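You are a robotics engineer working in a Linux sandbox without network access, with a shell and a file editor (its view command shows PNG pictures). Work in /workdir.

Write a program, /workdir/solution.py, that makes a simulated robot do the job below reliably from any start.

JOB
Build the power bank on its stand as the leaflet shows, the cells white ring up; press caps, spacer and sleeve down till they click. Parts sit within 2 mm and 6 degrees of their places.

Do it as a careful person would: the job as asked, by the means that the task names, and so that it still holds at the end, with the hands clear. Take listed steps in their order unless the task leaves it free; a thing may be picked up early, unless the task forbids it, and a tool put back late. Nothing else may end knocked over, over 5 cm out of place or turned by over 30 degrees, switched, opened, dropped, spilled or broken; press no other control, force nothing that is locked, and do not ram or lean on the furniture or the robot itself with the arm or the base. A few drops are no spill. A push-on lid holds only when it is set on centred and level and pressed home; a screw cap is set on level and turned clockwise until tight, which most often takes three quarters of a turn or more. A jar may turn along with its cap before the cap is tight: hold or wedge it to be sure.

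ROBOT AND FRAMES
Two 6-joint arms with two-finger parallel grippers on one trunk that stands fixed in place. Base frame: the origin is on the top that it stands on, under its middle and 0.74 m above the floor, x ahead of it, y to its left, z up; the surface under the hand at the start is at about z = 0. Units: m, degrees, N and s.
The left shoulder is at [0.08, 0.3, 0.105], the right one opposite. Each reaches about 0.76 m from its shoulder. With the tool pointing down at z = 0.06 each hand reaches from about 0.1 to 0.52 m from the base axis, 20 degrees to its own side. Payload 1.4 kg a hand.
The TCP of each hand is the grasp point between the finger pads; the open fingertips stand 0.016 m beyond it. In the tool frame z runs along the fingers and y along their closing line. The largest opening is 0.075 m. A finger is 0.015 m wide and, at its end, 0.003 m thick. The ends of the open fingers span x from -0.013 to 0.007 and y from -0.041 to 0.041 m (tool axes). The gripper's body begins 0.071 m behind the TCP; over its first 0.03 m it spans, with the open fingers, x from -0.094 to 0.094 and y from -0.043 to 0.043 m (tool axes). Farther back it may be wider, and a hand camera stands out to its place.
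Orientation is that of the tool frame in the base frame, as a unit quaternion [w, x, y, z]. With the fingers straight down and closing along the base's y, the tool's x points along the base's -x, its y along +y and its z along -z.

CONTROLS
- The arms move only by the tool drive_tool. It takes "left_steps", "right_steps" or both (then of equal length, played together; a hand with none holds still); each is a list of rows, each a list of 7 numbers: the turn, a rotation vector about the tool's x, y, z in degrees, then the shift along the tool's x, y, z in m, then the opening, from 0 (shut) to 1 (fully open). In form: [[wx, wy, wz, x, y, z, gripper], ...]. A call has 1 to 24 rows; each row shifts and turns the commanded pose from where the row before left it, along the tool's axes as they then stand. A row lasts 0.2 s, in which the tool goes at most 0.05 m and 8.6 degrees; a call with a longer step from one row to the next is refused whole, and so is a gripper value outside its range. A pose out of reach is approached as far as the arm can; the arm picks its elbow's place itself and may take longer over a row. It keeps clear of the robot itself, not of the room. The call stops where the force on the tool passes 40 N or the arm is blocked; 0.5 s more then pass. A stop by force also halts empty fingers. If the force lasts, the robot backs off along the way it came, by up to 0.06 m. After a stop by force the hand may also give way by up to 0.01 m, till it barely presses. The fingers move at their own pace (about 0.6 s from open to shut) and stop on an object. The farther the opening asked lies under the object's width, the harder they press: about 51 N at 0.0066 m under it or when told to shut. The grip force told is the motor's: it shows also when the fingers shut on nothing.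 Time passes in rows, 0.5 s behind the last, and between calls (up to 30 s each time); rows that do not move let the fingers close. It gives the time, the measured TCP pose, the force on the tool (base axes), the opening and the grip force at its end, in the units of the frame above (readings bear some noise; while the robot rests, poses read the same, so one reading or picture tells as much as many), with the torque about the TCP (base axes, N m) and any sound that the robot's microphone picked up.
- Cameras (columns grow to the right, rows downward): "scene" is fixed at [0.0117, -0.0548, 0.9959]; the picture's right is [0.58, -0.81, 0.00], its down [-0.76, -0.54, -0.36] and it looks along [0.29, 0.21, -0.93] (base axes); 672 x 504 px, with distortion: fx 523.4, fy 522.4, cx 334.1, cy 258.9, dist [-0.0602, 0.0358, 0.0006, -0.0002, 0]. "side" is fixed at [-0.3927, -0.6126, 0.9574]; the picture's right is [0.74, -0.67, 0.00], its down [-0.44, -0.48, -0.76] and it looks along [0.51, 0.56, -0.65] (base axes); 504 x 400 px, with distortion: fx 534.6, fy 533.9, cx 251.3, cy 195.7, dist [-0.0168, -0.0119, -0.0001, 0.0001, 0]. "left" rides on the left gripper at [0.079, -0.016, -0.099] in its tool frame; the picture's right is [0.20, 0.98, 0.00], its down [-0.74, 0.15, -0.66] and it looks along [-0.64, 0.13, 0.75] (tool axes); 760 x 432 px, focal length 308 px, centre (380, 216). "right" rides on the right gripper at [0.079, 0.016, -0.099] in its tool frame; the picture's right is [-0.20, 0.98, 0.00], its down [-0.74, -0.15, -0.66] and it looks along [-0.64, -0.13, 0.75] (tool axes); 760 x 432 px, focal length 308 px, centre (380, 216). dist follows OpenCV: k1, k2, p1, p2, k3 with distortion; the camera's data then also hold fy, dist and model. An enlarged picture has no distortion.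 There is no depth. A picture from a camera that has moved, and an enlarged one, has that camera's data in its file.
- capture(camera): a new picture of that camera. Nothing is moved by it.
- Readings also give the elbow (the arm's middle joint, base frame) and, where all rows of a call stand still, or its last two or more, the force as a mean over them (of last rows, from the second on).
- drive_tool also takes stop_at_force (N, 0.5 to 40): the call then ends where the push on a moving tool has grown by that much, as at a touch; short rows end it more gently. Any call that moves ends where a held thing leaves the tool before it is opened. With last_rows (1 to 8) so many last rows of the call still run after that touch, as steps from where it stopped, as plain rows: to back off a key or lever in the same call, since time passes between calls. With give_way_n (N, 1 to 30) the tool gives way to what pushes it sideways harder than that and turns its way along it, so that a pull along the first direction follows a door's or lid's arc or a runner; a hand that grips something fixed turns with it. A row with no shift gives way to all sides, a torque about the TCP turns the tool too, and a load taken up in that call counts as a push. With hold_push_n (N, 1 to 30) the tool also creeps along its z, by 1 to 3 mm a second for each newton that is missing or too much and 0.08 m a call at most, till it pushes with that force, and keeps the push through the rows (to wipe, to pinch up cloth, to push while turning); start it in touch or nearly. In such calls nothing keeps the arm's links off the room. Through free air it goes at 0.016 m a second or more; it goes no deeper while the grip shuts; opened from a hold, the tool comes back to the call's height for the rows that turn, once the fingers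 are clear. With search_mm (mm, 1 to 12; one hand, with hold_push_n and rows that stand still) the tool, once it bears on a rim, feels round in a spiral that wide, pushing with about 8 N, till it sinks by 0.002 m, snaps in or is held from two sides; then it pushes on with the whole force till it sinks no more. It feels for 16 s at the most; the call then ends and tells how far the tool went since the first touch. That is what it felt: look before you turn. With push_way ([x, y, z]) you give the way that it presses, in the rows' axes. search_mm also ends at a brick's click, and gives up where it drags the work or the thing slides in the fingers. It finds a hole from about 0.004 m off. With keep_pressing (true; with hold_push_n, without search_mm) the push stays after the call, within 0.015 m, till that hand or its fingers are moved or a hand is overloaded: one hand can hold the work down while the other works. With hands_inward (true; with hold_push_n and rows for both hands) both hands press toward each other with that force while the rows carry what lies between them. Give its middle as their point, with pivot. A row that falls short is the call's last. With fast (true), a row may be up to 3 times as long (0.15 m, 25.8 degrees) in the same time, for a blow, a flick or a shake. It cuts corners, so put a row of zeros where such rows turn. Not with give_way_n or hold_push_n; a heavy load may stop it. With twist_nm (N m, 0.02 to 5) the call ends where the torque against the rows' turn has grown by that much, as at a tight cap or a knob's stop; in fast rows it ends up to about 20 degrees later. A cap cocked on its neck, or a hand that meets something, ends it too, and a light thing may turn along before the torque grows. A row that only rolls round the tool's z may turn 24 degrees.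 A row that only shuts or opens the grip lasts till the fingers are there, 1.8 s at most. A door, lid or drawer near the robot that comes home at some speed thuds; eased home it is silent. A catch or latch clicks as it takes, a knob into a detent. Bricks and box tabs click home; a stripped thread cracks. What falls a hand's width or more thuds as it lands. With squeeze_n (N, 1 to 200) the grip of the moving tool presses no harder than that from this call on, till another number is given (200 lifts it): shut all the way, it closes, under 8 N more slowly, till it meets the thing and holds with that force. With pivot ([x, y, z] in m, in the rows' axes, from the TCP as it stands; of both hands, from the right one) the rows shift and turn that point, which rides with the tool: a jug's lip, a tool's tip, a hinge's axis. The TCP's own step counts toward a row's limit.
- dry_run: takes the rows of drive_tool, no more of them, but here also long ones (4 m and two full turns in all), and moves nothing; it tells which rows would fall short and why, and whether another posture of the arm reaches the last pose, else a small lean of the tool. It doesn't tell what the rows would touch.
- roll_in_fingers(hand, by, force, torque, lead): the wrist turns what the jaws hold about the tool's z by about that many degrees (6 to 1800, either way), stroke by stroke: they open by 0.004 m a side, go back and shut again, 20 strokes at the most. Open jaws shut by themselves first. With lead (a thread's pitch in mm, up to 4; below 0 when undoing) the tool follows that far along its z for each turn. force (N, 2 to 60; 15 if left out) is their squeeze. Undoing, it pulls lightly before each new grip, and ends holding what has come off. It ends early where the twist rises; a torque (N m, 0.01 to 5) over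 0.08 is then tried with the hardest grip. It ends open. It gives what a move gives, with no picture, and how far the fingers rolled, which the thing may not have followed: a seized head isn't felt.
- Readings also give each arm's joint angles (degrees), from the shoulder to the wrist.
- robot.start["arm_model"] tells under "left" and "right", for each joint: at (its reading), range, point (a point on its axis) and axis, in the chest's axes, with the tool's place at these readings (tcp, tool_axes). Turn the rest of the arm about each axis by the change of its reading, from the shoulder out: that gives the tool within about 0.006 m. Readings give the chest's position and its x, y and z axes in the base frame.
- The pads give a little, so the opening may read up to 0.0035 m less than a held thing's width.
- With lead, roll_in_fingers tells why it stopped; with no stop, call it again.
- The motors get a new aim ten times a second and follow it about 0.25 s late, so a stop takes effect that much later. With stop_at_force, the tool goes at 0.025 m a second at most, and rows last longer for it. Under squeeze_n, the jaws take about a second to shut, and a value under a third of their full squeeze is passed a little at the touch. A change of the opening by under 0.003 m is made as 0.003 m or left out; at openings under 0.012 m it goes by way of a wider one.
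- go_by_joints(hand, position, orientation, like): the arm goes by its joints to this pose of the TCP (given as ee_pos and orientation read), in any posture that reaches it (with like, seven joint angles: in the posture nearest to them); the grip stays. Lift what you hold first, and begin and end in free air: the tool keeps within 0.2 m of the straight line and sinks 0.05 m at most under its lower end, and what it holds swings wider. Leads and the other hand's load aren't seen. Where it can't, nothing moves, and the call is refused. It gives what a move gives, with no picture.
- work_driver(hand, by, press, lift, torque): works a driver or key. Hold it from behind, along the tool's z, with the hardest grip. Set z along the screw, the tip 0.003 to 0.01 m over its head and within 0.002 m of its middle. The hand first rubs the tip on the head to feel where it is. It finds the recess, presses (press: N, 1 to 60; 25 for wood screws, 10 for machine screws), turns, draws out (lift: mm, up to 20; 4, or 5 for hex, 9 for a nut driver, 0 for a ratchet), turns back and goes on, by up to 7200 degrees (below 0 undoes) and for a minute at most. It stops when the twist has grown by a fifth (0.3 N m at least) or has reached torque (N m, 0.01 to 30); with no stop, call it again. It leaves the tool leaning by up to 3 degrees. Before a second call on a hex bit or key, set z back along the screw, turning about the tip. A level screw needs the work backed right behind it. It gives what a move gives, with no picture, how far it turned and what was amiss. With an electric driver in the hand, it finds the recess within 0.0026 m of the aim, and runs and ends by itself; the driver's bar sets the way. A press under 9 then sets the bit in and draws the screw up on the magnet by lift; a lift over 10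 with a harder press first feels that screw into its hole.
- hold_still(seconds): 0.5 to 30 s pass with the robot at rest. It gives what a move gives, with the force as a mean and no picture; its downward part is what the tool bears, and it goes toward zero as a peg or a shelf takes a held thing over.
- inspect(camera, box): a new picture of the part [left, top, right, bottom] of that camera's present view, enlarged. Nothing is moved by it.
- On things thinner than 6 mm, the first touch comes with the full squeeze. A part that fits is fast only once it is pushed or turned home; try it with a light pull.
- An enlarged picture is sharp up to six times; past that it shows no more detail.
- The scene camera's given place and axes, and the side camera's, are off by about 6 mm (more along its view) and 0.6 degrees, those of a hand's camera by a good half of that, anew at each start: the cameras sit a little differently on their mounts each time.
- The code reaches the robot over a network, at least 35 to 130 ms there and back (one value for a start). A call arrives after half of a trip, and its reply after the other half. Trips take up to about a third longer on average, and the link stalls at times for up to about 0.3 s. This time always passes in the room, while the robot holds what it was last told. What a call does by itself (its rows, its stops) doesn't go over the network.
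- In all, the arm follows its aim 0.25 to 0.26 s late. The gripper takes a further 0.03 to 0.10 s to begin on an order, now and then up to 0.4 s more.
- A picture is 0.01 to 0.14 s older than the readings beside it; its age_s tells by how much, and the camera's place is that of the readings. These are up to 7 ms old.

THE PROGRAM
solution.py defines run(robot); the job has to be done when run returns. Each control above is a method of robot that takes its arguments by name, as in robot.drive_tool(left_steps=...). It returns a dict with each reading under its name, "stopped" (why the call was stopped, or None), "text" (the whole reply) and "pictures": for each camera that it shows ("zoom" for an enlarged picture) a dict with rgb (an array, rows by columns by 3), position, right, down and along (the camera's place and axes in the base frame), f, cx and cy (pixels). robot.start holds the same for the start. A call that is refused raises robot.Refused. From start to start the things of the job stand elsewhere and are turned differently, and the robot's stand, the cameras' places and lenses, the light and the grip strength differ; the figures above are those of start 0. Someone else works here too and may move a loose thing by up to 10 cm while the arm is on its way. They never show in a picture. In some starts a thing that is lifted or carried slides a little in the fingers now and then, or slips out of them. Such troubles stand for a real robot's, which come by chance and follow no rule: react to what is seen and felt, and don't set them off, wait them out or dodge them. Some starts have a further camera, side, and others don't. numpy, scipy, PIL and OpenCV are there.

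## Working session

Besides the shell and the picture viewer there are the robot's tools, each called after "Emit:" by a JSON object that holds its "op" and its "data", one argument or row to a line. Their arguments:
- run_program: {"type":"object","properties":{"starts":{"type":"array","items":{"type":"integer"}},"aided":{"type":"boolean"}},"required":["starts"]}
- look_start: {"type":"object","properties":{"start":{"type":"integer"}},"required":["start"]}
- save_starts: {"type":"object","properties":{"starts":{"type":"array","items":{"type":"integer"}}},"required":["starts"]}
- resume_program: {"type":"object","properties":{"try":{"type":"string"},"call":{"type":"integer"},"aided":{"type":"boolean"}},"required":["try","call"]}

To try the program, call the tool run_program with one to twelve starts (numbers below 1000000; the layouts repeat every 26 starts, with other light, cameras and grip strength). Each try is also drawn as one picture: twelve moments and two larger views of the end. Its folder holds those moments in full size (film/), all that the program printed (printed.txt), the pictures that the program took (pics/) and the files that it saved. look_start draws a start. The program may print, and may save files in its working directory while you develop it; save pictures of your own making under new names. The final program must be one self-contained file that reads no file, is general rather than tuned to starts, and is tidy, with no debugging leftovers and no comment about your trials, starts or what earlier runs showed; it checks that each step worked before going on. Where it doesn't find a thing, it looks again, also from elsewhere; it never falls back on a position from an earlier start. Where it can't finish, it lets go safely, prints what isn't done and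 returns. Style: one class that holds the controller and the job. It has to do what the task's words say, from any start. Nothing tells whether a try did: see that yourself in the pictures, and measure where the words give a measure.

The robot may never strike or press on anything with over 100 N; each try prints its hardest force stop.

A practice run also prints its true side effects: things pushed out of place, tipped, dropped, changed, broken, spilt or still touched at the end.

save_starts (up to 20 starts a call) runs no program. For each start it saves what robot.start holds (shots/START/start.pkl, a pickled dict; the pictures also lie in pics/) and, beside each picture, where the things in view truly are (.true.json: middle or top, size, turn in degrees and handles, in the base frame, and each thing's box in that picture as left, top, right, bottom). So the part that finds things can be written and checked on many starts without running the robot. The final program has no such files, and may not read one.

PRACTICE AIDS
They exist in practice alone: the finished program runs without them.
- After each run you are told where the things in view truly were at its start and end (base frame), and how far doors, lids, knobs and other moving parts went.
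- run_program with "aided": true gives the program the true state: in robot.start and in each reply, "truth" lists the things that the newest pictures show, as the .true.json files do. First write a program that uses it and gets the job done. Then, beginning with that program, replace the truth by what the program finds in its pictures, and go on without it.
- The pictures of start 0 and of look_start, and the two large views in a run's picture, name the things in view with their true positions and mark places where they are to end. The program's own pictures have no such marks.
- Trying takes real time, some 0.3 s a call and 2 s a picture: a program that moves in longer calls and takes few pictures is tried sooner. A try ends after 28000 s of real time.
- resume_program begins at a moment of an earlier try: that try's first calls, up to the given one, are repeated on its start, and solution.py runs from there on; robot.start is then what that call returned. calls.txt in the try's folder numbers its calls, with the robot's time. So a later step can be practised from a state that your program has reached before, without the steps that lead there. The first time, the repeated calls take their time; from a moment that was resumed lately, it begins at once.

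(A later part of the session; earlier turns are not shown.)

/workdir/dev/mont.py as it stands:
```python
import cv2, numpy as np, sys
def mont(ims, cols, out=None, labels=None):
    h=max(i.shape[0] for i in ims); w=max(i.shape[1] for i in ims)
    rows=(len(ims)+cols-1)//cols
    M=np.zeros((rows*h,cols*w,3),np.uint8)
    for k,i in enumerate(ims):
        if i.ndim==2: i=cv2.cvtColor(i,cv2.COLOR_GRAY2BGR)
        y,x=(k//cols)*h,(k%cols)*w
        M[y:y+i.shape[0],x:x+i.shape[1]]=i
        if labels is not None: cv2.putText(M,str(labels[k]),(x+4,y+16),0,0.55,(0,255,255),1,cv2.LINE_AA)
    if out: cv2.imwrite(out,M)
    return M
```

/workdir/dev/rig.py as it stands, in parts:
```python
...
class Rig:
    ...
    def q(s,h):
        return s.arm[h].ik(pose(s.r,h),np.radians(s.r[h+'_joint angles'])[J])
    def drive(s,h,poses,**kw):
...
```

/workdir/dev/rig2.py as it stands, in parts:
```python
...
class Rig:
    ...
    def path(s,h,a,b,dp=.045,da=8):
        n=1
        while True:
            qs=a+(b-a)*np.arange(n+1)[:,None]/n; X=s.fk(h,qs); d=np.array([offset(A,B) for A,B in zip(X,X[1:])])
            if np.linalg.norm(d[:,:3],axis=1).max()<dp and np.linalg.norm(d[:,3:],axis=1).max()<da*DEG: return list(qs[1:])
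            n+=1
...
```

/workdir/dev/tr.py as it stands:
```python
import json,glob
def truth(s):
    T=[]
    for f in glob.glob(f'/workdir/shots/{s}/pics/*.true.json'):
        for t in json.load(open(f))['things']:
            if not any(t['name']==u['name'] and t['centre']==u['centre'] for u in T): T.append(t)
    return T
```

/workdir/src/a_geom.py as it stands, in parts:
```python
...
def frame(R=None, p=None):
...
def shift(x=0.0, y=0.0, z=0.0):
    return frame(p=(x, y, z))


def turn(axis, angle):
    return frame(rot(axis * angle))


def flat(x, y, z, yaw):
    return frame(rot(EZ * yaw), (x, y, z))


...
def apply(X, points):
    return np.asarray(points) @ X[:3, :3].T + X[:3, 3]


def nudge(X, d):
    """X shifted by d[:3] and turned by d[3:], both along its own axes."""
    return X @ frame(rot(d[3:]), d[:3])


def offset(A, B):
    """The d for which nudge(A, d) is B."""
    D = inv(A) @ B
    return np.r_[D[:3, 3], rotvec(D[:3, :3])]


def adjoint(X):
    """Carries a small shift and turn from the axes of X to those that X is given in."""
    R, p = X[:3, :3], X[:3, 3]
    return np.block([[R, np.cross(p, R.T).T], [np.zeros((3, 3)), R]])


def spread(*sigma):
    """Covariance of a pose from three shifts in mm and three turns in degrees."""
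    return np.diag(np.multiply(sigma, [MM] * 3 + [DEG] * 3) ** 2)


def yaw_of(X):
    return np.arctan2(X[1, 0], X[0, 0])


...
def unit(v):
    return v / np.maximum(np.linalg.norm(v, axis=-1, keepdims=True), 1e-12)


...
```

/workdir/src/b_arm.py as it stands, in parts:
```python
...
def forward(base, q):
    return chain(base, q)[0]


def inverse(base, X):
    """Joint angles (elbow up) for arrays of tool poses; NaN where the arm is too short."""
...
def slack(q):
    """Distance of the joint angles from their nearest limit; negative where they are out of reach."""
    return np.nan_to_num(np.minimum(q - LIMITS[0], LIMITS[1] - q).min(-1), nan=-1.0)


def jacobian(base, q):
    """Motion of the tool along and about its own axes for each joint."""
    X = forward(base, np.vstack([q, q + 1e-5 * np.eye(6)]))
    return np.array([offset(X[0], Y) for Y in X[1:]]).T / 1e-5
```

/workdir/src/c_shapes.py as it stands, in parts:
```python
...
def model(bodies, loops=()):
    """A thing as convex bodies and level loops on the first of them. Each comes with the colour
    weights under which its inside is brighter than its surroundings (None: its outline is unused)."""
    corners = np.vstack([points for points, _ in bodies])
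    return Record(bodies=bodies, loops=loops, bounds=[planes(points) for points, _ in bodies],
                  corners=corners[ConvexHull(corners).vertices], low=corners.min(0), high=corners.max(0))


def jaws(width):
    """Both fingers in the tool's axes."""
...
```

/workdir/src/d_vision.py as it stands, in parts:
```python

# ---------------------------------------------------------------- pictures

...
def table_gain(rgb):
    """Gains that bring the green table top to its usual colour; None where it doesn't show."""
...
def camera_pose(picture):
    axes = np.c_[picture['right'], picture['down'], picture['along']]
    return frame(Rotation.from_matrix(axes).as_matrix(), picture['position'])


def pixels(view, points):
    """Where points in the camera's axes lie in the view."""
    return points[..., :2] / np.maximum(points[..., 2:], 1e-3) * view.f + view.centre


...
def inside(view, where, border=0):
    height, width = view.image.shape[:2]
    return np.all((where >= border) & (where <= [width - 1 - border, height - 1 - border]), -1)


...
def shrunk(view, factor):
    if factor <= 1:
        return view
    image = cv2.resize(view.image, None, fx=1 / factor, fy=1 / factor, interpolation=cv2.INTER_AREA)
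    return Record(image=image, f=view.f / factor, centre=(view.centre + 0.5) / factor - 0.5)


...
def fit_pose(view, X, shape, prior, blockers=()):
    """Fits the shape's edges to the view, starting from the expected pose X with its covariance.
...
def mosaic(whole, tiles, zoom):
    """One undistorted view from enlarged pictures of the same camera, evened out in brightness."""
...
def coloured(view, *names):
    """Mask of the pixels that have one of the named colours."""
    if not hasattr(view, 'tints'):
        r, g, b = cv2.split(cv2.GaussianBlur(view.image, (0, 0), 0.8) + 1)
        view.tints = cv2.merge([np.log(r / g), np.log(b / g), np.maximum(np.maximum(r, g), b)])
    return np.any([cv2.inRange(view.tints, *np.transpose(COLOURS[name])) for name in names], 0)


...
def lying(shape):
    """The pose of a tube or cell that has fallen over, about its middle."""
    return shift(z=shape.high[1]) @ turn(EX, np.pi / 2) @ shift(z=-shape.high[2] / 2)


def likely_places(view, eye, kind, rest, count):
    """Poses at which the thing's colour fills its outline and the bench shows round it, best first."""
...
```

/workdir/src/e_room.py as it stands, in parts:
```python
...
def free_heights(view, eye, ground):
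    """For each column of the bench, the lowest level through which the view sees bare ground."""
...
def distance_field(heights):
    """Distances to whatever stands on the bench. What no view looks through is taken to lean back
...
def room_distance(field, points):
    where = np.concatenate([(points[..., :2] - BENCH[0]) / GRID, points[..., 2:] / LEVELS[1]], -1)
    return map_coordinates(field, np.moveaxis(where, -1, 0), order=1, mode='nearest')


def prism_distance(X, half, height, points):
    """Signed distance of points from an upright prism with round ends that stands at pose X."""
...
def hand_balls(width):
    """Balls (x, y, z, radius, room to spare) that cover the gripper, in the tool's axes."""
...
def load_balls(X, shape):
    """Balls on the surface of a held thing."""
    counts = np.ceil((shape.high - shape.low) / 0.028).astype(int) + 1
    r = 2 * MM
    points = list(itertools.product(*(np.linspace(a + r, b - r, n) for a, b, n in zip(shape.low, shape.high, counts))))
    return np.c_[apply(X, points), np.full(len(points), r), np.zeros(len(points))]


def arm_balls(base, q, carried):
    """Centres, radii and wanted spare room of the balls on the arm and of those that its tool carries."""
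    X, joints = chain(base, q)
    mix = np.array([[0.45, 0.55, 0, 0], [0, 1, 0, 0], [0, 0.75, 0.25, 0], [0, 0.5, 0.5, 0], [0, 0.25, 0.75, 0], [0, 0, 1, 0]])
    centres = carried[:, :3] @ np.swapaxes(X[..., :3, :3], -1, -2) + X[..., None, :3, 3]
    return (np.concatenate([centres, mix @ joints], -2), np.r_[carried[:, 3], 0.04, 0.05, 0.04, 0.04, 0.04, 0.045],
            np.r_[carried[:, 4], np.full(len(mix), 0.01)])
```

```bash
cd /workdir; cat > src/f_job.py <<'E'


# ---------------------------------------------------------------- the job

def part(kind, seats, lead, width, tips, squeeze, guides, clicks=False, rest=0.0):
    """Seats (x, z on the stand); how high over its seat the part first meets its place; the width and the
    fingertips' height at which it is held; the parts that show its place; the height at which it waits."""
    return Record(kind=kind, seats=[shift(x * MM, 0, z * MM) for x, z in seats], lead=lead * MM, width=width * MM,
                  tips=tips * MM, squeeze=squeeze, guides=guides, clicks=clicks, rest=rest * MM)


PARTS = {p.kind: p for p in (
    part('stand', [], 0, 80, 0, 0, ()),
    part('foot cap', [(0, 15)], 3, 26, 6, 20, ('stand',), rest=13),
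    part('plate', [(0, 17)], 8, 21.4, -1, 15, ('stand', 'foot cap'), rest=13),
    part('spacer', [(0, 18.2)], 7, 22, 11, 30, ('stand', 'foot cap'), True),
    part('cell', [(x, 20) for x in ROW], 20, 18.3, 52, 25, ('stand', 'spacer')),
    part('bridge', [(0, 83)], 3, 25.4, 3.5, 25, ('stand', 'cell'), rest=2.5),
    part('board', [(0, 93.3)], 5, 18.5, -1, 15, ('stand', 'bridge'), rest=13),
    part('sleeve', [(0, 19.5)], 84, 29.4, 64, 30, ('stand', 'bridge', 'board'), True),
    part('top cap', [(0, 101.5)], 4, 29.4, 3.5, 20, ('stand', 'sleeve'), True),
    part('dust cap', [(x, 103.5) for x in PORTS], 5, 12, 5, 15, ('top cap',), True))}
SEARCH_ORDER = ['stand', 'plate', 'sleeve', 'top cap', 'bridge', 'board', 'spacer', 'foot cap', 'dust cap'] + [
    'dust cap'] + ['cell'] * 5

DOWN = turn(EY, np.pi)
TIP = 16 * MM
SIGNS = {'left': np.array([-1, 1, 1, 1, 1, -1]), 'right': np.array([1, 1, 1, 1, -1, 1])}
FRICTION = np.array([0.4, 1.0, 0.75, 0.55, 0.45, 0.35]) * DEG
PLAY = 0.1 * DEG
STEP, STEP_TURN = 0.045, 8 * DEG


def grips(part):
    """Tool poses in the part's axes that hold it across its width, and their lean along its length."""
    leans = np.array([0, 10, -10, 20, -20, 30, -30, 40] * 2) * DEG
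    return np.array([flat(0, 0, part.tips + 4 * MM * abs(np.sin(lean)), np.pi * (k >= len(leans) / 2))
                     @ turn(EY, -lean) @ DOWN @ shift(z=-TIP) for k, lean in enumerate(leans)]), leans


def symmetries(kind):
    return np.array([turn(EZ, a * DEG) for a in range(0, 360, 15 if kind == 'cell' else 180)])


def eased(count):
    return (1 - np.cos(np.arange(1, count + 1) * np.pi / count)) / 2


def level_spread(X, *sigma):
    """A spread along the base's axes, carried into those of the pose X."""
    A = adjoint(frame(X[:3, :3].T))
    return A @ spread(*sigma) @ A.T
E
cat > src/g_class.py <<'E'


class PowerBankBuilder:
    """Keeps one Kalman estimate of the arms' errors, the cameras and the parts, and builds by it."""

    def __init__(self, robot):
        self.robot, self.reading = robot, robot.start
        self.cov, self.nodes = np.zeros((0, 0)), []
        self.hands = [self.new_hand(name) for name in BASES]
        self.scene = self.new_camera('scene', None, spread(7, 7, 12, 0.7, 0.7, 0.7))
        self.things = [self.new_node(kind, None, None, np.eye(6), shape=MODELS[kind], part=PARTS[kind], built=False)
                       for kind in SEARCH_ORDER]
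        self.stand = self.things[0]
        self.heights = np.full(COLUMNS.shape[:2], np.inf)
        self.field = None

    # ------------------------------------------------------------ the estimate

    def new_node(self, kind, parent, pose, cov, **more):
        node = Record(kind=kind, parent=parent, pose=pose, slot=slice(len(self.cov), len(self.cov) + len(cov)), **more)
        self.cov = block_diag(self.cov, cov)
        self.nodes.append(node)
        return node

    def new_hand(self, name):
        """A hand's errors are a lasting offset and a passing play for each joint."""
        hand = self.new_node('hand', None, None, np.diag(np.repeat([2 * DEG, PLAY], 6) ** 2), name=name,
                             base=BASES[name], error=np.zeros((2, 6)), read=self.joints(name), side=np.zeros(6),
                             friction=FRICTION.copy(), opening=0.075, held=None)
        hand.aim = hand.read
        hand.camera = self.new_camera(name, hand, spread(4, 4, 4, 0.4, 0.4, 0.4))
        return hand

    def new_camera(self, name, parent, cov):
        picture = self.robot.start['pictures'][name]
        gain = table_gain(picture['rgb'])
        return self.new_node('camera', parent, inv(self.pose(parent)) @ camera_pose(picture), cov, name=name,
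                             gain=np.ones(3) if gain is None else gain, f=picture['f'],
                             centre=np.array([picture['cx'], picture['cy']]), size=np.array(picture['rgb'].shape[1::-1]))

    def pose(self, node):
        if node is None:
            return np.eye(4)
        if node.kind == 'hand':
            return forward(node.base, node.read + node.error.sum(0))
        return self.pose(node.parent) @ node.pose

    def rates(self, node):
        """How a node moves, in its own axes, with each error of the estimate."""
        if node is None:
            return np.zeros((6, len(self.cov)))
        rates = self.rates(node.parent)
        if node.kind == 'hand':
            rates[:, node.slot] = np.tile(jacobian(node.base, node.read + node.error.sum(0)), 2)
        else:
            rates = adjoint(inv(node.pose)) @ rates
            rates[:, node.slot] += np.eye(6)
        return rates

    def relative(self, a, b):
        """The pose of b in the axes of a, and its rates."""
        Z = inv(self.pose(a)) @ self.pose(b)
        return Z, self.rates(b) - adjoint(inv(Z)) @ self.rates(a)

    def uncertainty(self, a, b):
        H = self.relative(a, b)[1]
        return H @ self.cov @ H.T

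    def update(self, H, information, pull):
        PH = self.cov @ H.T
        gain = PH @ np.linalg.inv(np.eye(len(H)) + information @ H @ PH)
        self.cov = self.cov - gain @ information @ PH.T
        self.cov = (self.cov + self.cov.T) / 2
        change = gain @ pull
        for node in self.nodes:
            if node.kind == 'hand':
                node.error = node.error + change[node.slot].reshape(2, 6)
            elif node.pose is not None:
                node.pose = nudge(node.pose, change[node.slot])

    def expect(self, a, b, X, *sigma):
        """Takes it as measured that b has the pose X in the axes of a."""
        Z, H = self.relative(a, b)
        information = np.linalg.inv(spread(*sigma))
        self.update(H, information, information @ offset(Z, X))

    def restart(self, node, parent, pose, cov):
        node.parent, node.pose = parent, pose
        self.cov[node.slot], self.cov[:, node.slot] = 0, 0
        self.cov[node.slot, node.slot] = cov

    def redefine(self, node, parent, pose, H):
        T = np.eye(len(self.cov))
        T[node.slot] = H
        node.parent, node.pose, self.cov = parent, pose, T @ self.cov @ T.T

    def attach(self, node, parent):
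        self.redefine(node, parent, *self.relative(parent, node))

    def loosen(self, node, cov):
        self.cov[node.slot, node.slot] += cov

    def found(self, *kinds):
        return [t for t in self.things if t.pose is not None and (not kinds or t.kind in kinds)]

    # ------------------------------------------------------------ seeing

    def photograph(self, hand, things=()):
        """A view from the hand: all of it, or enlarged to the given things."""
        camera = hand.camera
        low, high = np.zeros(2), camera.size
        if things:
            where = np.vstack([pixels(camera, apply(self.relative(camera, t)[0], t.shape.corners)) for t in things])
            where = np.clip(where, 0, camera.size)
            half = camera.size / 2 * np.clip(np.max((np.ptp(where, axis=0) + 40) / camera.size), 0.25, 1)
            middle = np.clip((where.min(0) + where.max(0)) / 2, half, camera.size - half)
            low, high = middle - half, middle + half
        picture = self.robot.inspect(camera=hand.name, box=np.r_[low, high].tolist())['pictures']['zoom']
        gain = table_gain(picture['rgb'])
        camera.gain = camera.gain if gain is None else gain
        return Record(image=picture['rgb'] * camera.gain.astype(np.float32), f=picture['f'], camera=camera,
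                      centre=np.array([picture['cx'], picture['cy']]) - 0.5,
                      fingers=[(inv(camera.pose), jaws(self.width(hand)), 1.0 * MM)])

    def overview(self):
        """A sharp view from the scene camera."""
        whole = self.robot.capture(camera='scene')['pictures']['scene']
        tile = self.scene.size / 3
        boxes = [np.clip(np.r_[tile * at - 3, tile * np.add(at, 1) + 3], 0, np.tile(self.scene.size, 2))
                 for at in itertools.product(range(3), repeat=2)]
        view = mosaic(whole, [self.robot.inspect(camera='scene', box=b.tolist())['pictures']['zoom'] for b in boxes], 3)
        view.camera, view.fingers = self.scene, []
        self.loosen(self.scene, spread(0.5, 0.5, 0.5, 0.03, 0.03, 0.03))
        return view

    def kept(self, view):
        """Ties a hand's view to the place where it was taken, so that it still serves after the hand has moved."""
        node = self.new_node('camera', view.camera, np.eye(4), np.zeros((6, 6)))
        self.attach(node, None)
        view.camera = node
        return view

    def blockers(self, view, thing, Z):
        """The fingers and the things that may stand before the given one in the view."""
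        def extent(X, shape):
            middle = apply(X, (shape.low + shape.high) / 2)
            return unit(middle), np.arcsin(min(np.linalg.norm(shape.high - shape.low) / 2 / np.linalg.norm(middle), 1))

        way, size = extent(Z, thing.shape)
        blockers, to_camera = list(view.fingers), inv(self.pose(view.camera))
        for other in self.found():
            Y = to_camera @ self.pose(other)
            other_way, other_size = extent(Y, other.shape)
            if other is not thing and other is not self.stand and way @ other_way > np.cos(size + other_size):
                blockers.append((Y, other.shape, 0.5 * MM))
        return blockers

    def absorb(self, view, thing, fit):
        Z, H = self.relative(view.camera, thing)
        slop = spread(0.1, 0.1, 0.15, 0.3, 0.3, 100) if thing.kind == 'cell' else spread(0.1, 0.1, 0.15, 0.2, 0.1, 0.1)
        soften = np.linalg.inv(np.eye(6) + fit.information @ slop)
        self.update(H, soften @ fit.information, soften @ (fit.information @ offset(Z, fit.pose) + fit.pull))

    def observe(self, view, thing, least=0.6):
        """Corrects the estimate by how the thing shows in the view; tells whether it does."""
        Z, H = self.relative(view.camera, thing)
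        if not np.any(inside(view, pixels(view, apply(Z, thing.shape.corners)))):
            return False
        prior = 1.5 * H @ self.cov @ H.T + spread(0.4, 0.4, 0.4, 0.3, 0.3, 0.3)
        fit = fit_pose(view, Z, thing.shape, prior, self.blockers(view, thing, Z))
        good = fit is not None and fit.match >= least and fit.share >= 0.15
        self.note('observe', view, thing, Z, fit, good)
        if good:
            self.absorb(view, thing, fit)
        return good

    def study_fingers(self, hand):
        """Finds where the camera sits on the hand, from the fingertips in its view."""
        tips = Record(kind='fingers', parent=hand, pose=np.eye(4), shape=jaws(self.width(hand)))
        for _ in range(2):
            view = self.photograph(hand) if _ == 0 else self.photograph_tips(hand)
            Z, H = self.relative(hand.camera, hand)
            fit = fit_pose(view, Z, tips.shape, 1.5 * H @ self.cov @ H.T + spread(0.3, 0.3, 0.3, 0.1, 0.1, 0.1))
            self.note('fingers', view, tips, Z, fit, fit is not None and fit.match > 0.85)
            if fit is not None and fit.match > 0.85:
                self.absorb(view, hand, fit)

    def photograph_tips(self, hand):
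        shape = model(jaws(self.width(hand)).bodies[:2])
        tips = self.new_node('tips', hand, np.eye(4), np.zeros((6, 6)), shape=shape)
        return self.photograph(hand, [tips])

    def candidates(self, view, kind, count):
        """Fits of a kind of thing at the places where its colour shows, each with a score."""
        eye, shape = self.pose(view.camera), MODELS[kind]
        coarse = view.coarse = getattr(view, 'coarse', None) or shrunk(view, view.f / 1050)
        rests = [shift(z=PARTS[kind].rest)] + ([lying(shape)] if kind == 'sleeve' else [])
        spin = 0.01 if kind == 'cell' else 5
        sigma = (5, 5, 7, 0.7, 0.7, spin) if view.camera is self.scene else (6, 6, 10, 2.5, 2.5, spin)
        found = []
        for X in (X for rest in rests for X in likely_places(coarse, eye, kind, rest, count + 2)):
            fit = fit_pose(view, inv(eye) @ X, shape, level_spread(X, *sigma), view.fingers)
            if fit is not None:
                found.append(Record(view=view, fit=fit, place=X, score=fit.match * min(1, fit.share / 0.7)))
        return found

    def taken(self, X, shape):
        """Whether a known thing or the robot itself is where the shape would be."""
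        middle = apply(X, (shape.low + shape.high) / 2)
        return (any(prism_distance(self.pose(t), t.shape.high, t.shape.high[2], middle) < 0.012 for t in self.found())
                or any(prism_distance(Y, (r, r), height, middle) < 0 for Y, r, height in FIXTURES))

    def search(self, views):
        """Looks for the missing things in the views."""
        options = {}
        for thing in (t for t in self.things if t.pose is None):
            if thing.kind not in options:
                count = SEARCH_ORDER.count(thing.kind)
                options[thing.kind] = sorted((c for view in views for c in self.candidates(view, thing.kind, count)
                                              if c.score > 0.62), key=lambda c: c.score + 0.1 * (c.view.camera is self.scene))
            while options[thing.kind] and thing.pose is None:
                best = options[thing.kind].pop()
                X = self.pose(best.view.camera) @ best.fit.pose
                if not self.taken(X, thing.shape):
                    rest = flat(*X[:2, 3], best.place[2, 3], yaw_of(X) - yaw_of(best.place)) @ frame(best.place[:3, :3])
                    sigma = (40, 40, 2.5 if thing.kind == 'bridge' else 0.4, 0.3, 0.3, 0.01 if thing.kind == 'cell' else 10)
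                    self.restart(thing, None, rest, level_spread(rest, *sigma))
                    self.absorb(best.view, thing, best.fit)
                    self.note('adopt', best.view, thing, best.fit.pose, best.fit, True)
                    for view in views:
                        if view is not best.view:
                            self.observe(view, thing, 0.7)

    def carve(self, view):
        """Notes as free whatever the view looks through on its way to the table or a known thing."""
        eye = self.pose(view.camera)
        coarse = getattr(view, 'coarse', None) or shrunk(view, view.f / 1050)
        ground = cv2.morphologyEx(coloured(coarse, 'table', 'card').astype(np.uint8), cv2.MORPH_OPEN, np.ones((3, 3), np.uint8))
        for thing in self.found():
            corners = apply(inv(eye) @ self.pose(thing), thing.shape.corners)
            if thing.parent not in self.hands and corners[:, 2].min() > 0.03:
                hull = cv2.convexHull(np.rint(pixels(coarse, corners)).astype(np.int32))
                cv2.fillConvexPoly(ground, hull, 1)
                cv2.polylines(ground, [hull], True, 1, int(0.012 * coarse.f / corners[:, 2].mean()) + 1)
        ground = cv2.morphologyEx(ground, cv2.MORPH_CLOSE, np.ones((7, 7), np.uint8))
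        self.heights = np.minimum(self.heights, free_heights(coarse, eye, ground > 0))
        self.field = None

    def survey(self):
        """Folds the arms and finds the parts and the free room."""
        views = []
        for hand in self.hands:
            bearing = hand.read[0]
            self.move(hand, [self.stance(hand, bearing, 0.32, 10), self.stance(hand, bearing)])
            self.study_fingers(hand)
        for inward in (0, 45):
            for hand in self.hands:
                self.move(hand, [self.stance(hand, -np.sign(hand.base[1]) * inward * DEG)])
            views += [self.kept(self.photograph(hand)) for hand in self.hands] + [self.overview()]
        self.search(views)
        for view in views:
            self.carve(view)

    # ------------------------------------------------------------ moving

    def joints(self, name):
        angles = np.array(self.reading[name + '_joint angles'])[[0, 1, 3, 4, 5, 6]]
        return (angles - [0, 0, 90, 0, 90, 0]) * SIGNS[name] * DEG

    def width(self, hand):
        return self.reading[hand.name + '_width']

    def take_reading(self, reading):
        """A joint that has turned has a new play, and its offset has changed a little."""
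        self.reading = reading
        for hand in self.hands:
            read = self.joints(hand.name)
            travel, hand.read = np.abs(read - hand.read), read
            stays = np.exp(-travel / (0.6 * DEG))
            keep = np.ones(len(self.cov))
            keep[hand.slot] = np.r_[np.ones(6), stays]
            self.cov *= np.outer(keep, keep)
            hand.error[1] *= stays
            drift = (0.15 * DEG) ** 2 * (travel + 0.5 * travel[1:4].sum())
            self.loosen(hand, np.diag(np.r_[drift, PLAY ** 2 * (1 - stays ** 2)]))

    def send(self, hand, aims, **options):
        """Leads the arm's command through the given joint angles, a row for each."""
        rows, aim = [], hand.aim
        for goal in aims:
            for count in itertools.count(1):
                X = forward(hand.base, np.linspace(aim, goal, count + 1))
                steps = np.array([offset(A, B) for A, B in zip(X, X[1:])])
                if np.all(np.linalg.norm(steps.reshape(-1, 2, 3), axis=2) <= [STEP * 1.08, STEP_TURN * 1.05]):
                    break
            rows += [[*(d[3:] / DEG).tolist(), *d[:3].tolist(), hand.opening / 0.075] for d in steps]
            aim = goal
        for first in range(0, len(rows), 24):
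            self.take_reading(self.robot.drive_tool(**{hand.name + '_steps': rows[first:first + 24]}, **options))
            if self.reading['stopped'] or 'out of reach' in self.reading['text']:
                hand.aim, hand.side = hand.read, np.zeros(6)
                raise RuntimeError(f'the {hand.name} arm was stopped: {self.reading["stopped"] or "out of reach"}')
        hand.aim = aim

    def follow(self, hand, goals, free=True, **options):
        """Leads the joints through the goals, each ahead of its goal by the angle that its friction takes.
        What is missed in free air corrects the tracked command and the friction."""
        goals = np.array(goals)
        still = np.abs(goals - hand.read).max(0) < 0.06 * DEG
        aims, at, side, run = [], hand.read, hand.side, np.zeros(6)
        for goal in goals:
            way = np.where(still | (np.abs(goal - at) < 1e-6), side, np.sign(goal - at))
            run = np.abs(goal - at) + run * (way == side)
            at, side = goal, way
            aims.append(np.where(still, hand.aim, np.clip(goal + hand.friction * side, *LIMITS)))
        reversed_joints = side * hand.side < 0
        hand.side = side
        self.send(hand, aims, **options)
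        if free:
            missed = np.clip(goals[-1] - hand.read, -1.5 * DEG, 1.5 * DEG) * (run > 0.8 * DEG)
            hand.friction = np.clip(hand.friction + 0.2 * missed * side * reversed_joints, 0.3 * FRICTION, 2 * FRICTION)
            hand.aim = hand.aim - missed * np.where(reversed_joints, 0.4, 0.7)

    def move(self, hand, stops, pace=1.0, **options):
        """Turns the joints to each stop in turn, easing in and out."""
        goals = [hand.read]
        for stop in stops:
            X = forward(hand.base, np.linspace(goals[-1], stop, 5))
            length = np.linalg.norm(np.reshape([offset(A, B) for A, B in zip(X, X[1:])], (-1, 2, 3)), axis=2).sum(0)
            count = int(np.max(length / [STEP, STEP_TURN]) * 1.6 / pace) + 2
            goals += list(goals[-1] + np.outer(eased(count), stop - goals[-1]))
        self.follow(hand, goals[1:], **options)

    def glide(self, hand, X, speed=0.03, **options):
        """Takes the tool along a straight line to the pose X."""
        start = self.pose(hand)
        d = offset(start, X)
        count = int(max(np.linalg.norm(d[:3]), 0.15 * np.linalg.norm(d[3:])) / speed / 0.2) + 3
        self.follow(hand, [self.posture(hand, nudge(start, t * d)) for t in eased(count)], **options)

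    def grip(self, hand, opening, **options):
        hand.opening = float(np.clip(opening, 0, 0.075))
        self.send(hand, [hand.aim], **options)

    def posture(self, hand, X):
        """The joint readings that bring the tool to the pose X, or as near to it as they can."""
        inward = unit((hand.base - X[:3, 3]) * [1, 1, 0])
        for k in range(30):
            q = inverse(hand.base, frame(p=inward * 0.01 * k) @ X)
            if np.all(np.isfinite(q)):
                return np.clip(q - hand.error.sum(0), LIMITS[0] + DEG, LIMITS[1] - DEG)
        raise RuntimeError('a pose is out of reach')

    def stance(self, hand, bearing, radius=0.2, lean=3):
        """The folded arm, its hand over everything on the table."""
        return inverse(hand.base, flat(*hand.base, bearing) @ shift(radius, 0, 0.165) @ turn(EY, -lean * DEG) @ DOWN)

    def clearance(self, hand, q, ignore=(), width=None, load=None, other=True):
        """The room that the arm has to spare in each posture."""
        if self.field is None:
            self.field = distance_field(self.heights)
        carried = hand_balls(max(hand.opening, self.width(hand)) if width is None else width)
        load = load or hand.held and (hand.held.pose, hand.held.shape)
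        if load:
            carried = np.vstack([carried, load_balls(*load)])
        centres, radii, spare = arm_balls(hand.base, np.nan_to_num(q) + hand.error.sum(0), carried)
        gaps = np.minimum(room_distance(self.field, centres) + 0.005, centres[..., 2] + 0.01 * (radii < 0.004))
        for X, radius, height in FIXTURES:
            gaps = np.minimum(gaps, prism_distance(X, (radius, radius), height, centres))
        for thing in self.found():
            if thing is not hand.held and not any(thing is t for t in ignore):
                gaps = np.minimum(gaps, prism_distance(self.pose(thing), thing.shape.high, thing.shape.high[2], centres))
        if other:
            mate = self.mate(hand)
            balls = hand_balls(0.04)[[0, 14, 16, 34, 36, 40, 42, 44, 45, 47, 49, 51]] + [0, 0, 0, 0.015, 0]
            for centre, radius, _ in zip(*arm_balls(mate.base, mate.read + mate.error.sum(0), balls)):
                gaps = np.minimum(gaps, np.linalg.norm(centres - centre, axis=-1) - radius - 0.01)
        return (gaps - radii - spare).min(-1)

    def mate(self, hand):
        return self.hands[hand is self.hands[0]]

    def route(self, hand, goal):
        """Stops on a clear way to the goal: lifted and drawn in as far as the things on the way demand."""
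        def lifted(q):
            X = forward(hand.base, q + hand.error.sum(0))
            inward = unit((hand.base - X[:3, 3]) * [1, 1, 0])
            room = max(np.linalg.norm(X[:2, 3] - hand.base[:2]) - 0.2, -0.1)
            return [q] + [self.posture(hand, frame(p=EZ * up + inward * min(back, room)) @ X)
                          for up in (0.03, 0.06, 0.1, 0.15, 0.2) for back in (0, 0.06, 0.14, 0.3) if back < 2 * up]

        ends = np.array([hand.read, goal])
        tips, slim = forward(hand.base, ends)[:, :3, 3], np.minimum(self.clearance(hand, ends), 0.02)

        def spare(a, b):
            q = np.linspace(a, b, int(np.abs(b - a).max() / (4 * DEG)) + 3)
            away = np.linalg.norm(forward(hand.base, q)[:, None, :3, 3] - tips, axis=2)
            wanted = np.minimum(slim - 0.003 + 0.12 * away, 0.022).min(1)
            return min((self.clearance(hand, q) - wanted).min(), 0)

        def length(a, b):
            return np.abs((b - a) * [2, 3, 2, 1, 1, 0.7]).max() + 0.1 * (a is not b)

        starts, finishes = ([(q, spare(end, q) if k else 0) for k, q in enumerate(lifted(end))] for end in ends)
        ways = sorted(itertools.product(starts, finishes), key=lambda w: (
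            length(starts[0][0], w[0][0]) + length(w[0][0], w[1][0]) + length(w[1][0], finishes[0][0])))
        best, stops = -np.inf, None
        for (a, room_a), (b, room_b) in ways:
            if min(room_a, room_b) > best and (room := min(room_a, room_b, spare(a, b))) > best:
                best, stops = room, [a, b, goal]
            if best == 0:
                break
        self.note('route', hand, best, stops)
        return [q for q, before in zip(stops, [hand.read] + stops) if np.abs(q - before).max() > 1e-9], best

    def travel(self, hand, goal):
        stops, room = self.route(hand, goal)
        if room < -0.02:
            raise RuntimeError(f'the {hand.name} arm has no clear way')
        if stops:
            self.move(hand, stops, 0.8 if hand.held else 1.0)

    def park(self, hand):
        """Folds the arm and swings it outward as far as there is room."""
        stances = np.array([self.stance(hand, np.sign(hand.base[1]) * a * DEG) for a in (60, 45, 30, 15, 0)])
        room = np.minimum(self.clearance(hand, stances, other=False), 0.03)
        if np.abs(stances - hand.read).max(1).min() > 2 * DEG or np.abs(stances[room.argmax(), 0] - hand.read[0]) > 20 * DEG:
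            self.travel(hand, stances[room.argmax()])

    # ------------------------------------------------------------ choosing grips

    def strain(self, hand, X, rise):
        """How awkward it is to take the tool to each of the poses X, straight down from so much higher."""
        room = np.minimum(*(slack(inverse(hand.base, shift(z=z) @ X) - hand.error.sum(0)) for z in (0, rise)))
        near = np.maximum(0.17 - np.linalg.norm(X[..., :2, 3] - hand.base[:2], axis=-1), 0)
        return (np.maximum(9 * DEG - room, 0) / (4 * DEG)) ** 2 + 50 * (room < 2.5 * DEG) + (near / 0.015) ** 2

    def crowding(self, hand, X, rise, cost, **how):
        """Adds to the costs of the tool poses X for the lack of room round the hand."""
        usable = cost < 100
        if usable.any():
            q = np.stack([inverse(hand.base, shift(z=z) @ X[usable]) for z in (0, rise)]) - hand.error.sum(0)
            room = self.clearance(hand, q, other=False, **how).min(0)
            cost[usable] += (np.maximum(0.004 - room, 0) / 0.004) ** 2
        return cost

    def plan(self, thing, seat):
        """The hand, turn of the thing's axes and grip for the next leg, and the spot on the table where that
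        leg ends if the seat can't be reached in one."""
        part, turns = thing.part, symmetries(thing.kind)
        G, leans = grips(part)
        lean_cost = (leans / (22 * DEG)) ** 2
        rise = thing.shape.high[2] - part.tips + 0.012
        picks = self.pose(thing) @ turns[:, None] @ G
        sets = self.pose(self.stand) @ seat @ G
        pick_cost = np.array([self.crowding(h, picks, rise, self.strain(h, picks, rise), ignore=[thing],
                                            width=part.width + 0.014) for h in self.hands]) + lean_cost
        built = [t for t in self.found() if t.built] + [thing, self.stand]
        set_cost = np.array([self.crowding(h, sets, part.lead, self.strain(h, sets, part.lead + 0.012), ignore=built,
                                           width=part.width) for h in self.hands]) + lean_cost
        total = pick_cost + set_cost[:, None]
        h, i, k = np.unravel_index(total.argmin(), total.shape)
        best = Record(hand=self.hands[h], turn=turns[i], grip=G[k], spot=None, cost=total.min())
        if best.cost > 8 and thing.kind not in ('plate', 'board'):
            spots = self.free_spots(thing)
            poses = spots[:, None, None] @ turns[:, None] @ G
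            spot_cost = np.array([self.strain(h, poses, rise) for h in self.hands])
            first = spot_cost + pick_cost.min(1)[:, None, None]
            second = (spot_cost + lean_cost + set_cost[:, None, None]).min((0, 2, 3))
            total = first + second[:, None, None] + 6
            if total.min() < best.cost:
                h, s, j, k = np.unravel_index(total.argmin(), total.shape)
                best = Record(hand=self.hands[h], turn=turns[pick_cost[h, :, k].argmin()], grip=G[k],
                              spot=spots[s] @ turns[j], cost=total.min())
        self.note('plan', thing, best, leans[k])
        return best

    def free_spots(self, thing, count=40):
        """Poses on the bare table with the most room round them."""
        points = np.dstack([COLUMNS, np.full(COLUMNS.shape[:2], 0.005)])[::5, ::5].reshape(-1, 3)
        points = points[(points[:, 0] > 0.14) & (points[:, 0] < 0.42) & (np.abs(points[:, 1] - 0.1) < 0.3)]
        yaws = [0] if thing.kind == 'cell' else np.arange(0, 180, 30) * DEG
        spots = np.array([flat(x, y, 0, yaw) for x, y, _ in points for yaw in yaws])
        line = spots[:, None, :3, 3] + spots[:, None, :3, 0] * np.linspace(-1, 1, 5)[:, None] * (thing.shape.high[0] - 0.009)
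        line[..., 2] = 0.005
        room = room_distance(self.field, line)
        for other in self.found():
            if other is not thing:
                margin = 0.03 * (other.part.rest > 0) + 0.02 * (other.shape.high[2] > 0.05 or other is self.stand)
                room = np.minimum(room, prism_distance(self.pose(other), other.shape.high, 1, line) - margin)
        room = room.min(1)
        return spots[room >= min(0.045, np.sort(room)[-count:][0])]

    # ------------------------------------------------------------ handling

    def look(self, hand, things, zoom=True):
        view = self.photograph(hand, things if zoom else ())
        return view, [self.observe(view, thing) for thing in things]

    def pick(self, hand, thing, grip):
        part = thing.part
        depth = thing.shape.high[2] - part.tips
        hand.opening = part.width + 0.016
        doubt = np.sqrt(np.trace(self.uncertainty(hand, thing)[:3, :3]))
        self.travel(hand, self.posture(hand, shift(z=depth + 0.03 + 2 * doubt) @ self.pose(thing) @ grip))
        self.loosen(thing, level_spread(self.pose(thing), 3, 3, 0.3, 0.2, 0.2, 0.01 if thing.kind == 'cell' else 3))
        view, (seen,) = self.look(hand, [thing], zoom=False)
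        if not seen:
            thing.pose = None
            raise RuntimeError(f'the {thing.kind} is not where it was')
        for attempt in range(3):
            hover = shift(z=depth + 0.008) @ self.pose(thing) @ grip
            if attempt:
                self.glide(hand, shift(z=0.01) @ hover, 0.06)
            self.move(hand, [self.posture(hand, hover)], 0.3)
            self.look(hand, [thing])
            miss = offset(shift(z=depth + 0.008) @ self.pose(thing) @ grip, self.pose(hand))
            self.note('hover', thing, miss)
            if np.linalg.norm(miss[:2]) < 3 * MM:
                break
        for attempt in range(4):
            goal = self.pose(thing) @ grip
            if attempt:
                self.glide(hand, shift(z=0.008) @ goal)
            self.glide(hand, goal, 0.02)
            miss = self.pose(hand)[:3, 3] - goal[:3, 3]
            self.note('grasp', thing, offset(goal, self.pose(hand)))
            if abs(miss[2]) < 0.8 * MM:
                break
        self.grip(hand, 0, squeeze_n=part.squeeze)
        self.note('width', thing, self.width(hand))
        if abs(self.width(hand) - part.width + 1 * MM) > 3 * MM:
            self.grip(hand, part.width + 0.016)
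            self.glide(hand, shift(z=depth + 0.02) @ self.pose(hand))
            raise RuntimeError(f'the {thing.kind} was not gripped well')
        slide = offset(inv(grip), self.relative(hand, thing)[0]) * [1, 0, 1, 0, 1, 0]
        self.restart(thing, hand, nudge(inv(grip), slide), spread(1, 0.3, 1, 1, 1.5, 0.01 if thing.kind == 'cell' else 0.5))
        hand.held = thing
        self.glide(hand, shift(z=0.025) @ self.pose(hand), 0.04)

    def release(self, hand, parent, gap=0.007):
        thing, hand.held = hand.held, None
        self.attach(thing, parent)
        self.grip(hand, self.width(hand) + gap)
        return thing

    def rise(self, hand, height):
        self.glide(hand, shift(z=height) @ self.pose(hand), 0.04)

    def entry(self, thing, seat, height=0.0):
        """The pose of the held thing at which it first meets its place."""
        return self.pose(self.stand) @ shift(z=thing.part.lead + height) @ seat

    def crossing(self, hand, seat, q):
        """The posture, and the held thing's miss, when the shoulder alone lowers it from q to its entry."""
        q, to_entry = q.copy(), inv(self.entry(hand.held, seat))
        for _ in range(3):
            X = forward(hand.base, np.array([q, q + [0, 1e-4, 0, 0, 0, 0]]) + hand.error.sum(0))
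            z = (to_entry @ X @ hand.held.pose)[:, 2, 3]
            q[1] -= z[0] * 1e-4 / (z[1] - z[0])
        return q, offset(np.eye(4), to_entry @ forward(hand.base, q + hand.error.sum(0)) @ hand.held.pose)

    def align(self, hand, seat):
        """Sets all joints but the shoulder for the entry, so that the last descent needs that joint alone."""
        thing = hand.held
        guides = [t for t in self.found(*thing.part.guides) if t.built or t is self.stand]
        ends = max(thing.shape.high[0] - 0.01, 0)
        for attempt in range(8):
            goal = self.posture(hand, self.entry(thing, seat) @ inv(thing.pose))
            q, miss = self.crossing(hand, seat, hand.read)
            lateral = np.hypot(miss[0], abs(miss[1]) + ends * abs(miss[5]))
            self.note('align', thing, miss, lateral)
            if attempt and lateral < (0.4 + 0.03 * attempt) * MM:
                return
            back = np.array([1.5, 1.5, 2, 1.5, 1.5, 1.5]) * DEG
            rates = np.array([self.crossing(hand, seat, hand.read + 1e-3 * e)[1] - miss for e in np.eye(6)[3:]]).T / 1e-3
            change = -np.linalg.solve(rates[[0, 1, 5]], miss[[0, 1, 5]])
            tilt = (miss + rates @ change)[3:5]
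            if attempt and np.linalg.norm(tilt) < 0.8 * DEG:
                needed = np.abs(change) * [0.24, 0.17, max(ends, 0.03)] > 0.15 * MM
                goal = hand.read + np.r_[0, 0, 0, change * needed]
                back = back * np.r_[0, 0, 0, needed]
            else:
                goal[1] -= 0.007 / np.linalg.norm(self.pose(thing)[:2, 3] - hand.base[:2])
            self.follow(hand, [*np.linspace(hand.read, goal - back, 4)[1:], *(goal - np.outer([1, 0.7, 0.45, 0.25, 0.1, 0.02, 0], back))])
            self.look(hand, [thing] + guides)

    def insert(self, hand, seat):
        thing = hand.held
        guides = [t for t in self.found(*thing.part.guides) if t.built or t is self.stand]
        self.travel(hand, self.posture(hand, self.entry(thing, seat, 0.022) @ inv(thing.pose)))
        self.loosen(thing, spread(1.5, 0.1, 1.5, 0.5, 3, 0.01))
        self.look(hand, [thing] + guides, zoom=False)
        self.align(hand, seat)
        q, _ = self.crossing(hand, seat, hand.read)
        q[1] += 0.003 / np.linalg.norm(self.pose(thing)[:2, 3] - hand.base[:2])
        self.follow(hand, hand.read + np.outer(eased(8), q - hand.read), free=False)
        self.note('entered', thing, offset(seat, self.relative(self.stand, thing)[0]))

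    def note(self, *what):
        pass
E
mkdir -p dev; cat > dev/dbg.py <<'E'
from lib import *
import lib,os
U=np.array([MM]*3+[DEG]*3)
class Counter:
    def __init__(s,robot,n=0): s._r=robot; s.n=n; s.start=robot.start; s.Refused=robot.Refused; s.last=robot.start; s.truth={}
    def __getattr__(s,k):
        f=getattr(s._r,k)
        def g(**kw):
            s.n+=1; r=f(**kw)
            if r.get('truth'): s.seen=r['truth']
            if 'text' in r and k not in('inspect','capture'):
                t=[l for l in r['text'].split('\n') if not l.startswith(('left','right','chest','clock','truth'))]
                if any(t): LOG('   TEXT',' | '.join(t)[:300])
            return r
        return g
_log=[None]
def LOG(*a):
    if _log[0] is None: _log[0]=open('log.txt','w')
    print(*a,file=_log[0],flush=True)
def f2(a,n=2): return '['+' '.join(f'{x:.{n}f}' for x in np.ravel(a))+']'
class Dev(PowerBankBuilder):
    keep=True
    def __init__(s,robot):
        super().__init__(Counter(robot)); s.obs=[]
    def note(s,what,*a):
        n=s.robot.n
        if what in('observe','fingers','adopt'):
            view,thing,Z,fit,good=a
            LOG(n,what,thing.kind,getattr(view.camera,'name','kept'),'f%d'%view.f,'OK' if good else 'NO',*(['None'] if fit is None else ['m%.2f s%.2f'%(fit.match,fit.share),f2(offset(Z,fit.pose)/U,1)]))
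            if s.keep and view.image.shape[0]<1000:
                if not hasattr(view,'id'):
                    view.id=len(glob.glob('view*.jpg')); cv2.imwrite('view%03d.jpg'%view.id,np.clip(view.image[...,::-1]*.8,0,255).astype(np.uint8),[1,96])
                with open('obs.pkl','ab') as f: pickle.dump(dict(n=n,id=view.id,f=view.f,centre=view.centre,kind=thing.kind,Z=Z,fit=fit,good=good,held=any(thing.parent is h for h in s.hands),built=getattr(thing,'built',0),
                    blockers=[(Y,next((k for k in MODELS if MODELS[k] is m),None) or m.bodies[0][0][0,1]*2-.00036,g) for Y,m,g in (s.blockers(view,thing,Z) if what!='fingers' else [])]),f)
        elif what=='route': LOG(n,'route',a[0].name,'%.1f'%(a[1]*1e3),f2(np.array(a[2])[:,:3]/DEG,0))
        elif what=='plan': LOG(n,'PLAN',a[0].kind,f2(s.pose(a[0])[:3,3]*1e3,0),a[1].hand.name,'lean %.0f cost %.1f'%(a[2]/DEG,a[1].cost),'' if a[1].spot is None else 'spot '+f2(a[1].spot[:2,3]*1e3,0))
        else: LOG(n,what,*[x.kind if hasattr(x,'kind') else f2(x/U) if np.shape(x)==(6,) else '%.2f'%(x*1e3) if isinstance(x,float) else x for x in a])
    def follow(s,hand,goals,free=True,**o):
        r0=hand.read
        try: super().follow(hand,goals,free,**o)
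        finally: LOG(s.robot.n,'   mv',hand.name[0],len(goals),'t%.0f'%s.reading['clock'],'d',f2((goals[-1]-r0)/DEG,1),'miss',f2((hand.read-goals[-1])/DEG),'F',f2(s.reading[hand.name+'_contact_force'],1))
    def snap(s,tag):
        r=s.robot; s.robot=None; s.n=r.n; fl=s.field; s.field=None; rd=s.reading; s.reading={k:v for k,v in rd.items() if k!='pictures'}
        pickle.dump(s.__dict__,open(f'state_{tag}.pkl','wb')); s.robot=r; s.field=fl; s.reading=rd; LOG('SNAP',tag,r.n)
    @classmethod
    def load(c,robot,path):
        s=c.__new__(c); s.__dict__=pickle.load(open(path,'rb')); s.robot=Counter(robot,s.n) if robot else Record(n=0)
        for t in s.things: t.shape=MODELS[t.kind]; t.part=PARTS[t.kind]
        return s
E
cat > solution.py <<'E'
import sys; sys.path.insert(0,'/workdir/dev')
from dbg import *
def run(robot):
    b=Dev(robot); t0=time.time()
    b.survey(); b.snap('survey')
    print('missing',[t.kind for t in b.things if t.pose is None],'t %.0f cpu %.0f'%(time.time()-t0,time.process_time()))
E
python3 -c "
import sys; sys.path.insert(0,'dev'); import dbg"
```

```text
(no output)
```

Emit:
{"op": "run_program", "data": {
  "starts": [0,19]
}}

```text
start 0: the program ran to its end; ended at 15 s after 34 calls; force stops 0; side effects: none; picture: runs/016_start0/film.png
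truly, at the start (base frame, m): steel assembly stand middle [0.276, 0.114, 0.009], turned -171.0 degrees; copper contact plate middle [0.26, 0.334, 0.015], turned -116.0 degrees; purple round cell middle [0.047, 0.105, 0.033], turned 92.0 degrees; purple round cell middle [0.416, -0.122, 0.033], turned -12.0 degrees; purple round cell middle [0.447, 0.064, 0.033], turned 91.0 degrees; purple round cell middle [0.386, 0.137, 0.033], turned 151.0 degrees; purple round cell middle [0.454, 0.113, 0.033], turned 128.0 degrees; red cell bridge middle [0.466, 0.3, 0.008], turned -89.0 degrees; green charger board middle [0.361, 0.285, 0.018], turned -116.0 degrees; black foot cap middle [0.21, 0.358, 0.018], turned -116.0 degrees; white cell spacer middle [0.112, -0.001, 0.011], turned -58.0 degrees; blue metal sleeve middle [0.455, -0.024, 0.043], turned -94.0 degrees; grey top cap middle [0.205, -0.016, 0.004], turned -119.0 degrees; orange dust cap middle [0.258, -0.11, 0.005], turned 24.0 degrees; orange dust cap middle [0.125, 0.169, 0.005], turned -95.0 degrees; teal phone back middle [0.324, -0.39, 0.031], turned -90.0 degrees
truly, at the end (base frame, m): steel assembly stand middle [0.276, 0.114, 0.009], turned -171.0 degrees; copper contact plate middle [0.26, 0.334, 0.015], turned -116.0 degrees; purple round cell middle [0.047, 0.105, 0.033], turned 92.0 degrees; purple round cell middle [0.416, -0.122, 0.033], turned -12.0 degrees; purple round cell middle [0.447, 0.064, 0.033], turned 91.0 degrees; purple round cell middle [0.386, 0.137, 0.033], turned 151.0 degrees; purple round cell middle [0.454, 0.113, 0.033], turned 128.0 degrees; red cell bridge middle [0.466, 0.3, 0.008], turned -89.0 degrees; green charger board middle [0.361, 0.285, 0.018], turned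 -116.0 degrees; black foot cap middle [0.21, 0.358, 0.018], turned -116.0 degrees; white cell spacer middle [0.112, -0.001, 0.011], turned -58.0 degrees; blue metal sleeve middle [0.455, -0.024, 0.043], turned -94.0 degrees; grey top cap middle [0.205, -0.016, 0.004], turned -119.0 degrees; orange dust cap middle [0.258, -0.11, 0.005], turned 24.0 degrees; orange dust cap middle [0.125, 0.169, 0.005], turned -95.0 degrees; new socket board middle [0.289, -0.255, 0.015], turned -90.0 degrees
missing [] t 33 cpu 15

start 19: the program ran to its end; ended at 19 s after 34 calls; force stops 0; side effects: none; picture: runs/016_start19/film.png
truly, at the start (base frame, m): steel assembly stand middle [0.241, 0.49, 0.009], turned -103.0 degrees; copper contact plate middle [0.158, 0.699, 0.015], turned -82.0 degrees; purple round cell middle [0.359, 0.514, 0.033], turned 162.0 degrees; purple round cell middle [0.156, 0.17, 0.033], turned -12.0 degrees; purple round cell middle [0.356, 0.43, 0.033], turned 30.0 degrees; purple round cell middle [0.187, 0.32, 0.033], turned 79.0 degrees; purple round cell middle [0.32, 0.15, 0.033], turned 166.0 degrees; red cell bridge middle [0.097, 0.426, 0.008], turned 1.0 degrees; green charger board middle [0.269, 0.714, 0.018], turned -82.0 degrees; black foot cap middle [0.103, 0.691, 0.018], turned -82.0 degrees; white cell spacer middle [0.402, 0.453, 0.011], turned -91.0 degrees; blue metal sleeve middle [0.378, 0.251, 0.043], turned -94.0 degrees; grey top cap middle [0.11, 0.548, 0.004], turned -31.0 degrees; orange dust cap middle [0.423, 0.192, 0.005], turned -90.0 degrees; orange dust cap middle [0.196, 0.263, 0.005], turned -126.0 degrees; long parts board middle [0.186, 0.702, 0.007], turned -82.0 degrees
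truly, at the end (base frame, m): steel assembly stand middle [0.241, 0.49, 0.009], turned -103.0 degrees; copper contact plate middle [0.158, 0.699, 0.015], turned -82.0 degrees; purple round cell middle [0.359, 0.514, 0.033], turned 162.0 degrees; purple round cell middle [0.156, 0.17, 0.033], turned -12.0 degrees; purple round cell middle [0.356, 0.43, 0.033], turned 30.0 degrees; purple round cell middle [0.187, 0.32, 0.033], turned 79.0 degrees; purple round cell middle [0.32, 0.15, 0.033], turned 166.0 degrees; red cell bridge middle [0.097, 0.426, 0.008], turned 1.0 degrees; green charger board middle [0.269, 0.714, 0.018], turned -82.0 degrees; black foot cap middle [0.103, 0.691, 0.018], turned -82.0 degrees; white cell spacer middle [0.402, 0.453, 0.011], turned -91.0 degrees; blue metal sleeve middle [0.378, 0.251, 0.043], turned -94.0 degrees; grey top cap middle [0.11, 0.548, 0.004], turned -31.0 degrees; orange dust cap middle [0.423, 0.192, 0.005], turned -90.0 degrees; orange dust cap middle [0.196, 0.263, 0.005], turned -126.0 degrees; new socket board middle [0.239, 0.095, 0.015], turned -90.0 degrees
missing ['spacer'] t 31 cpu 11
```

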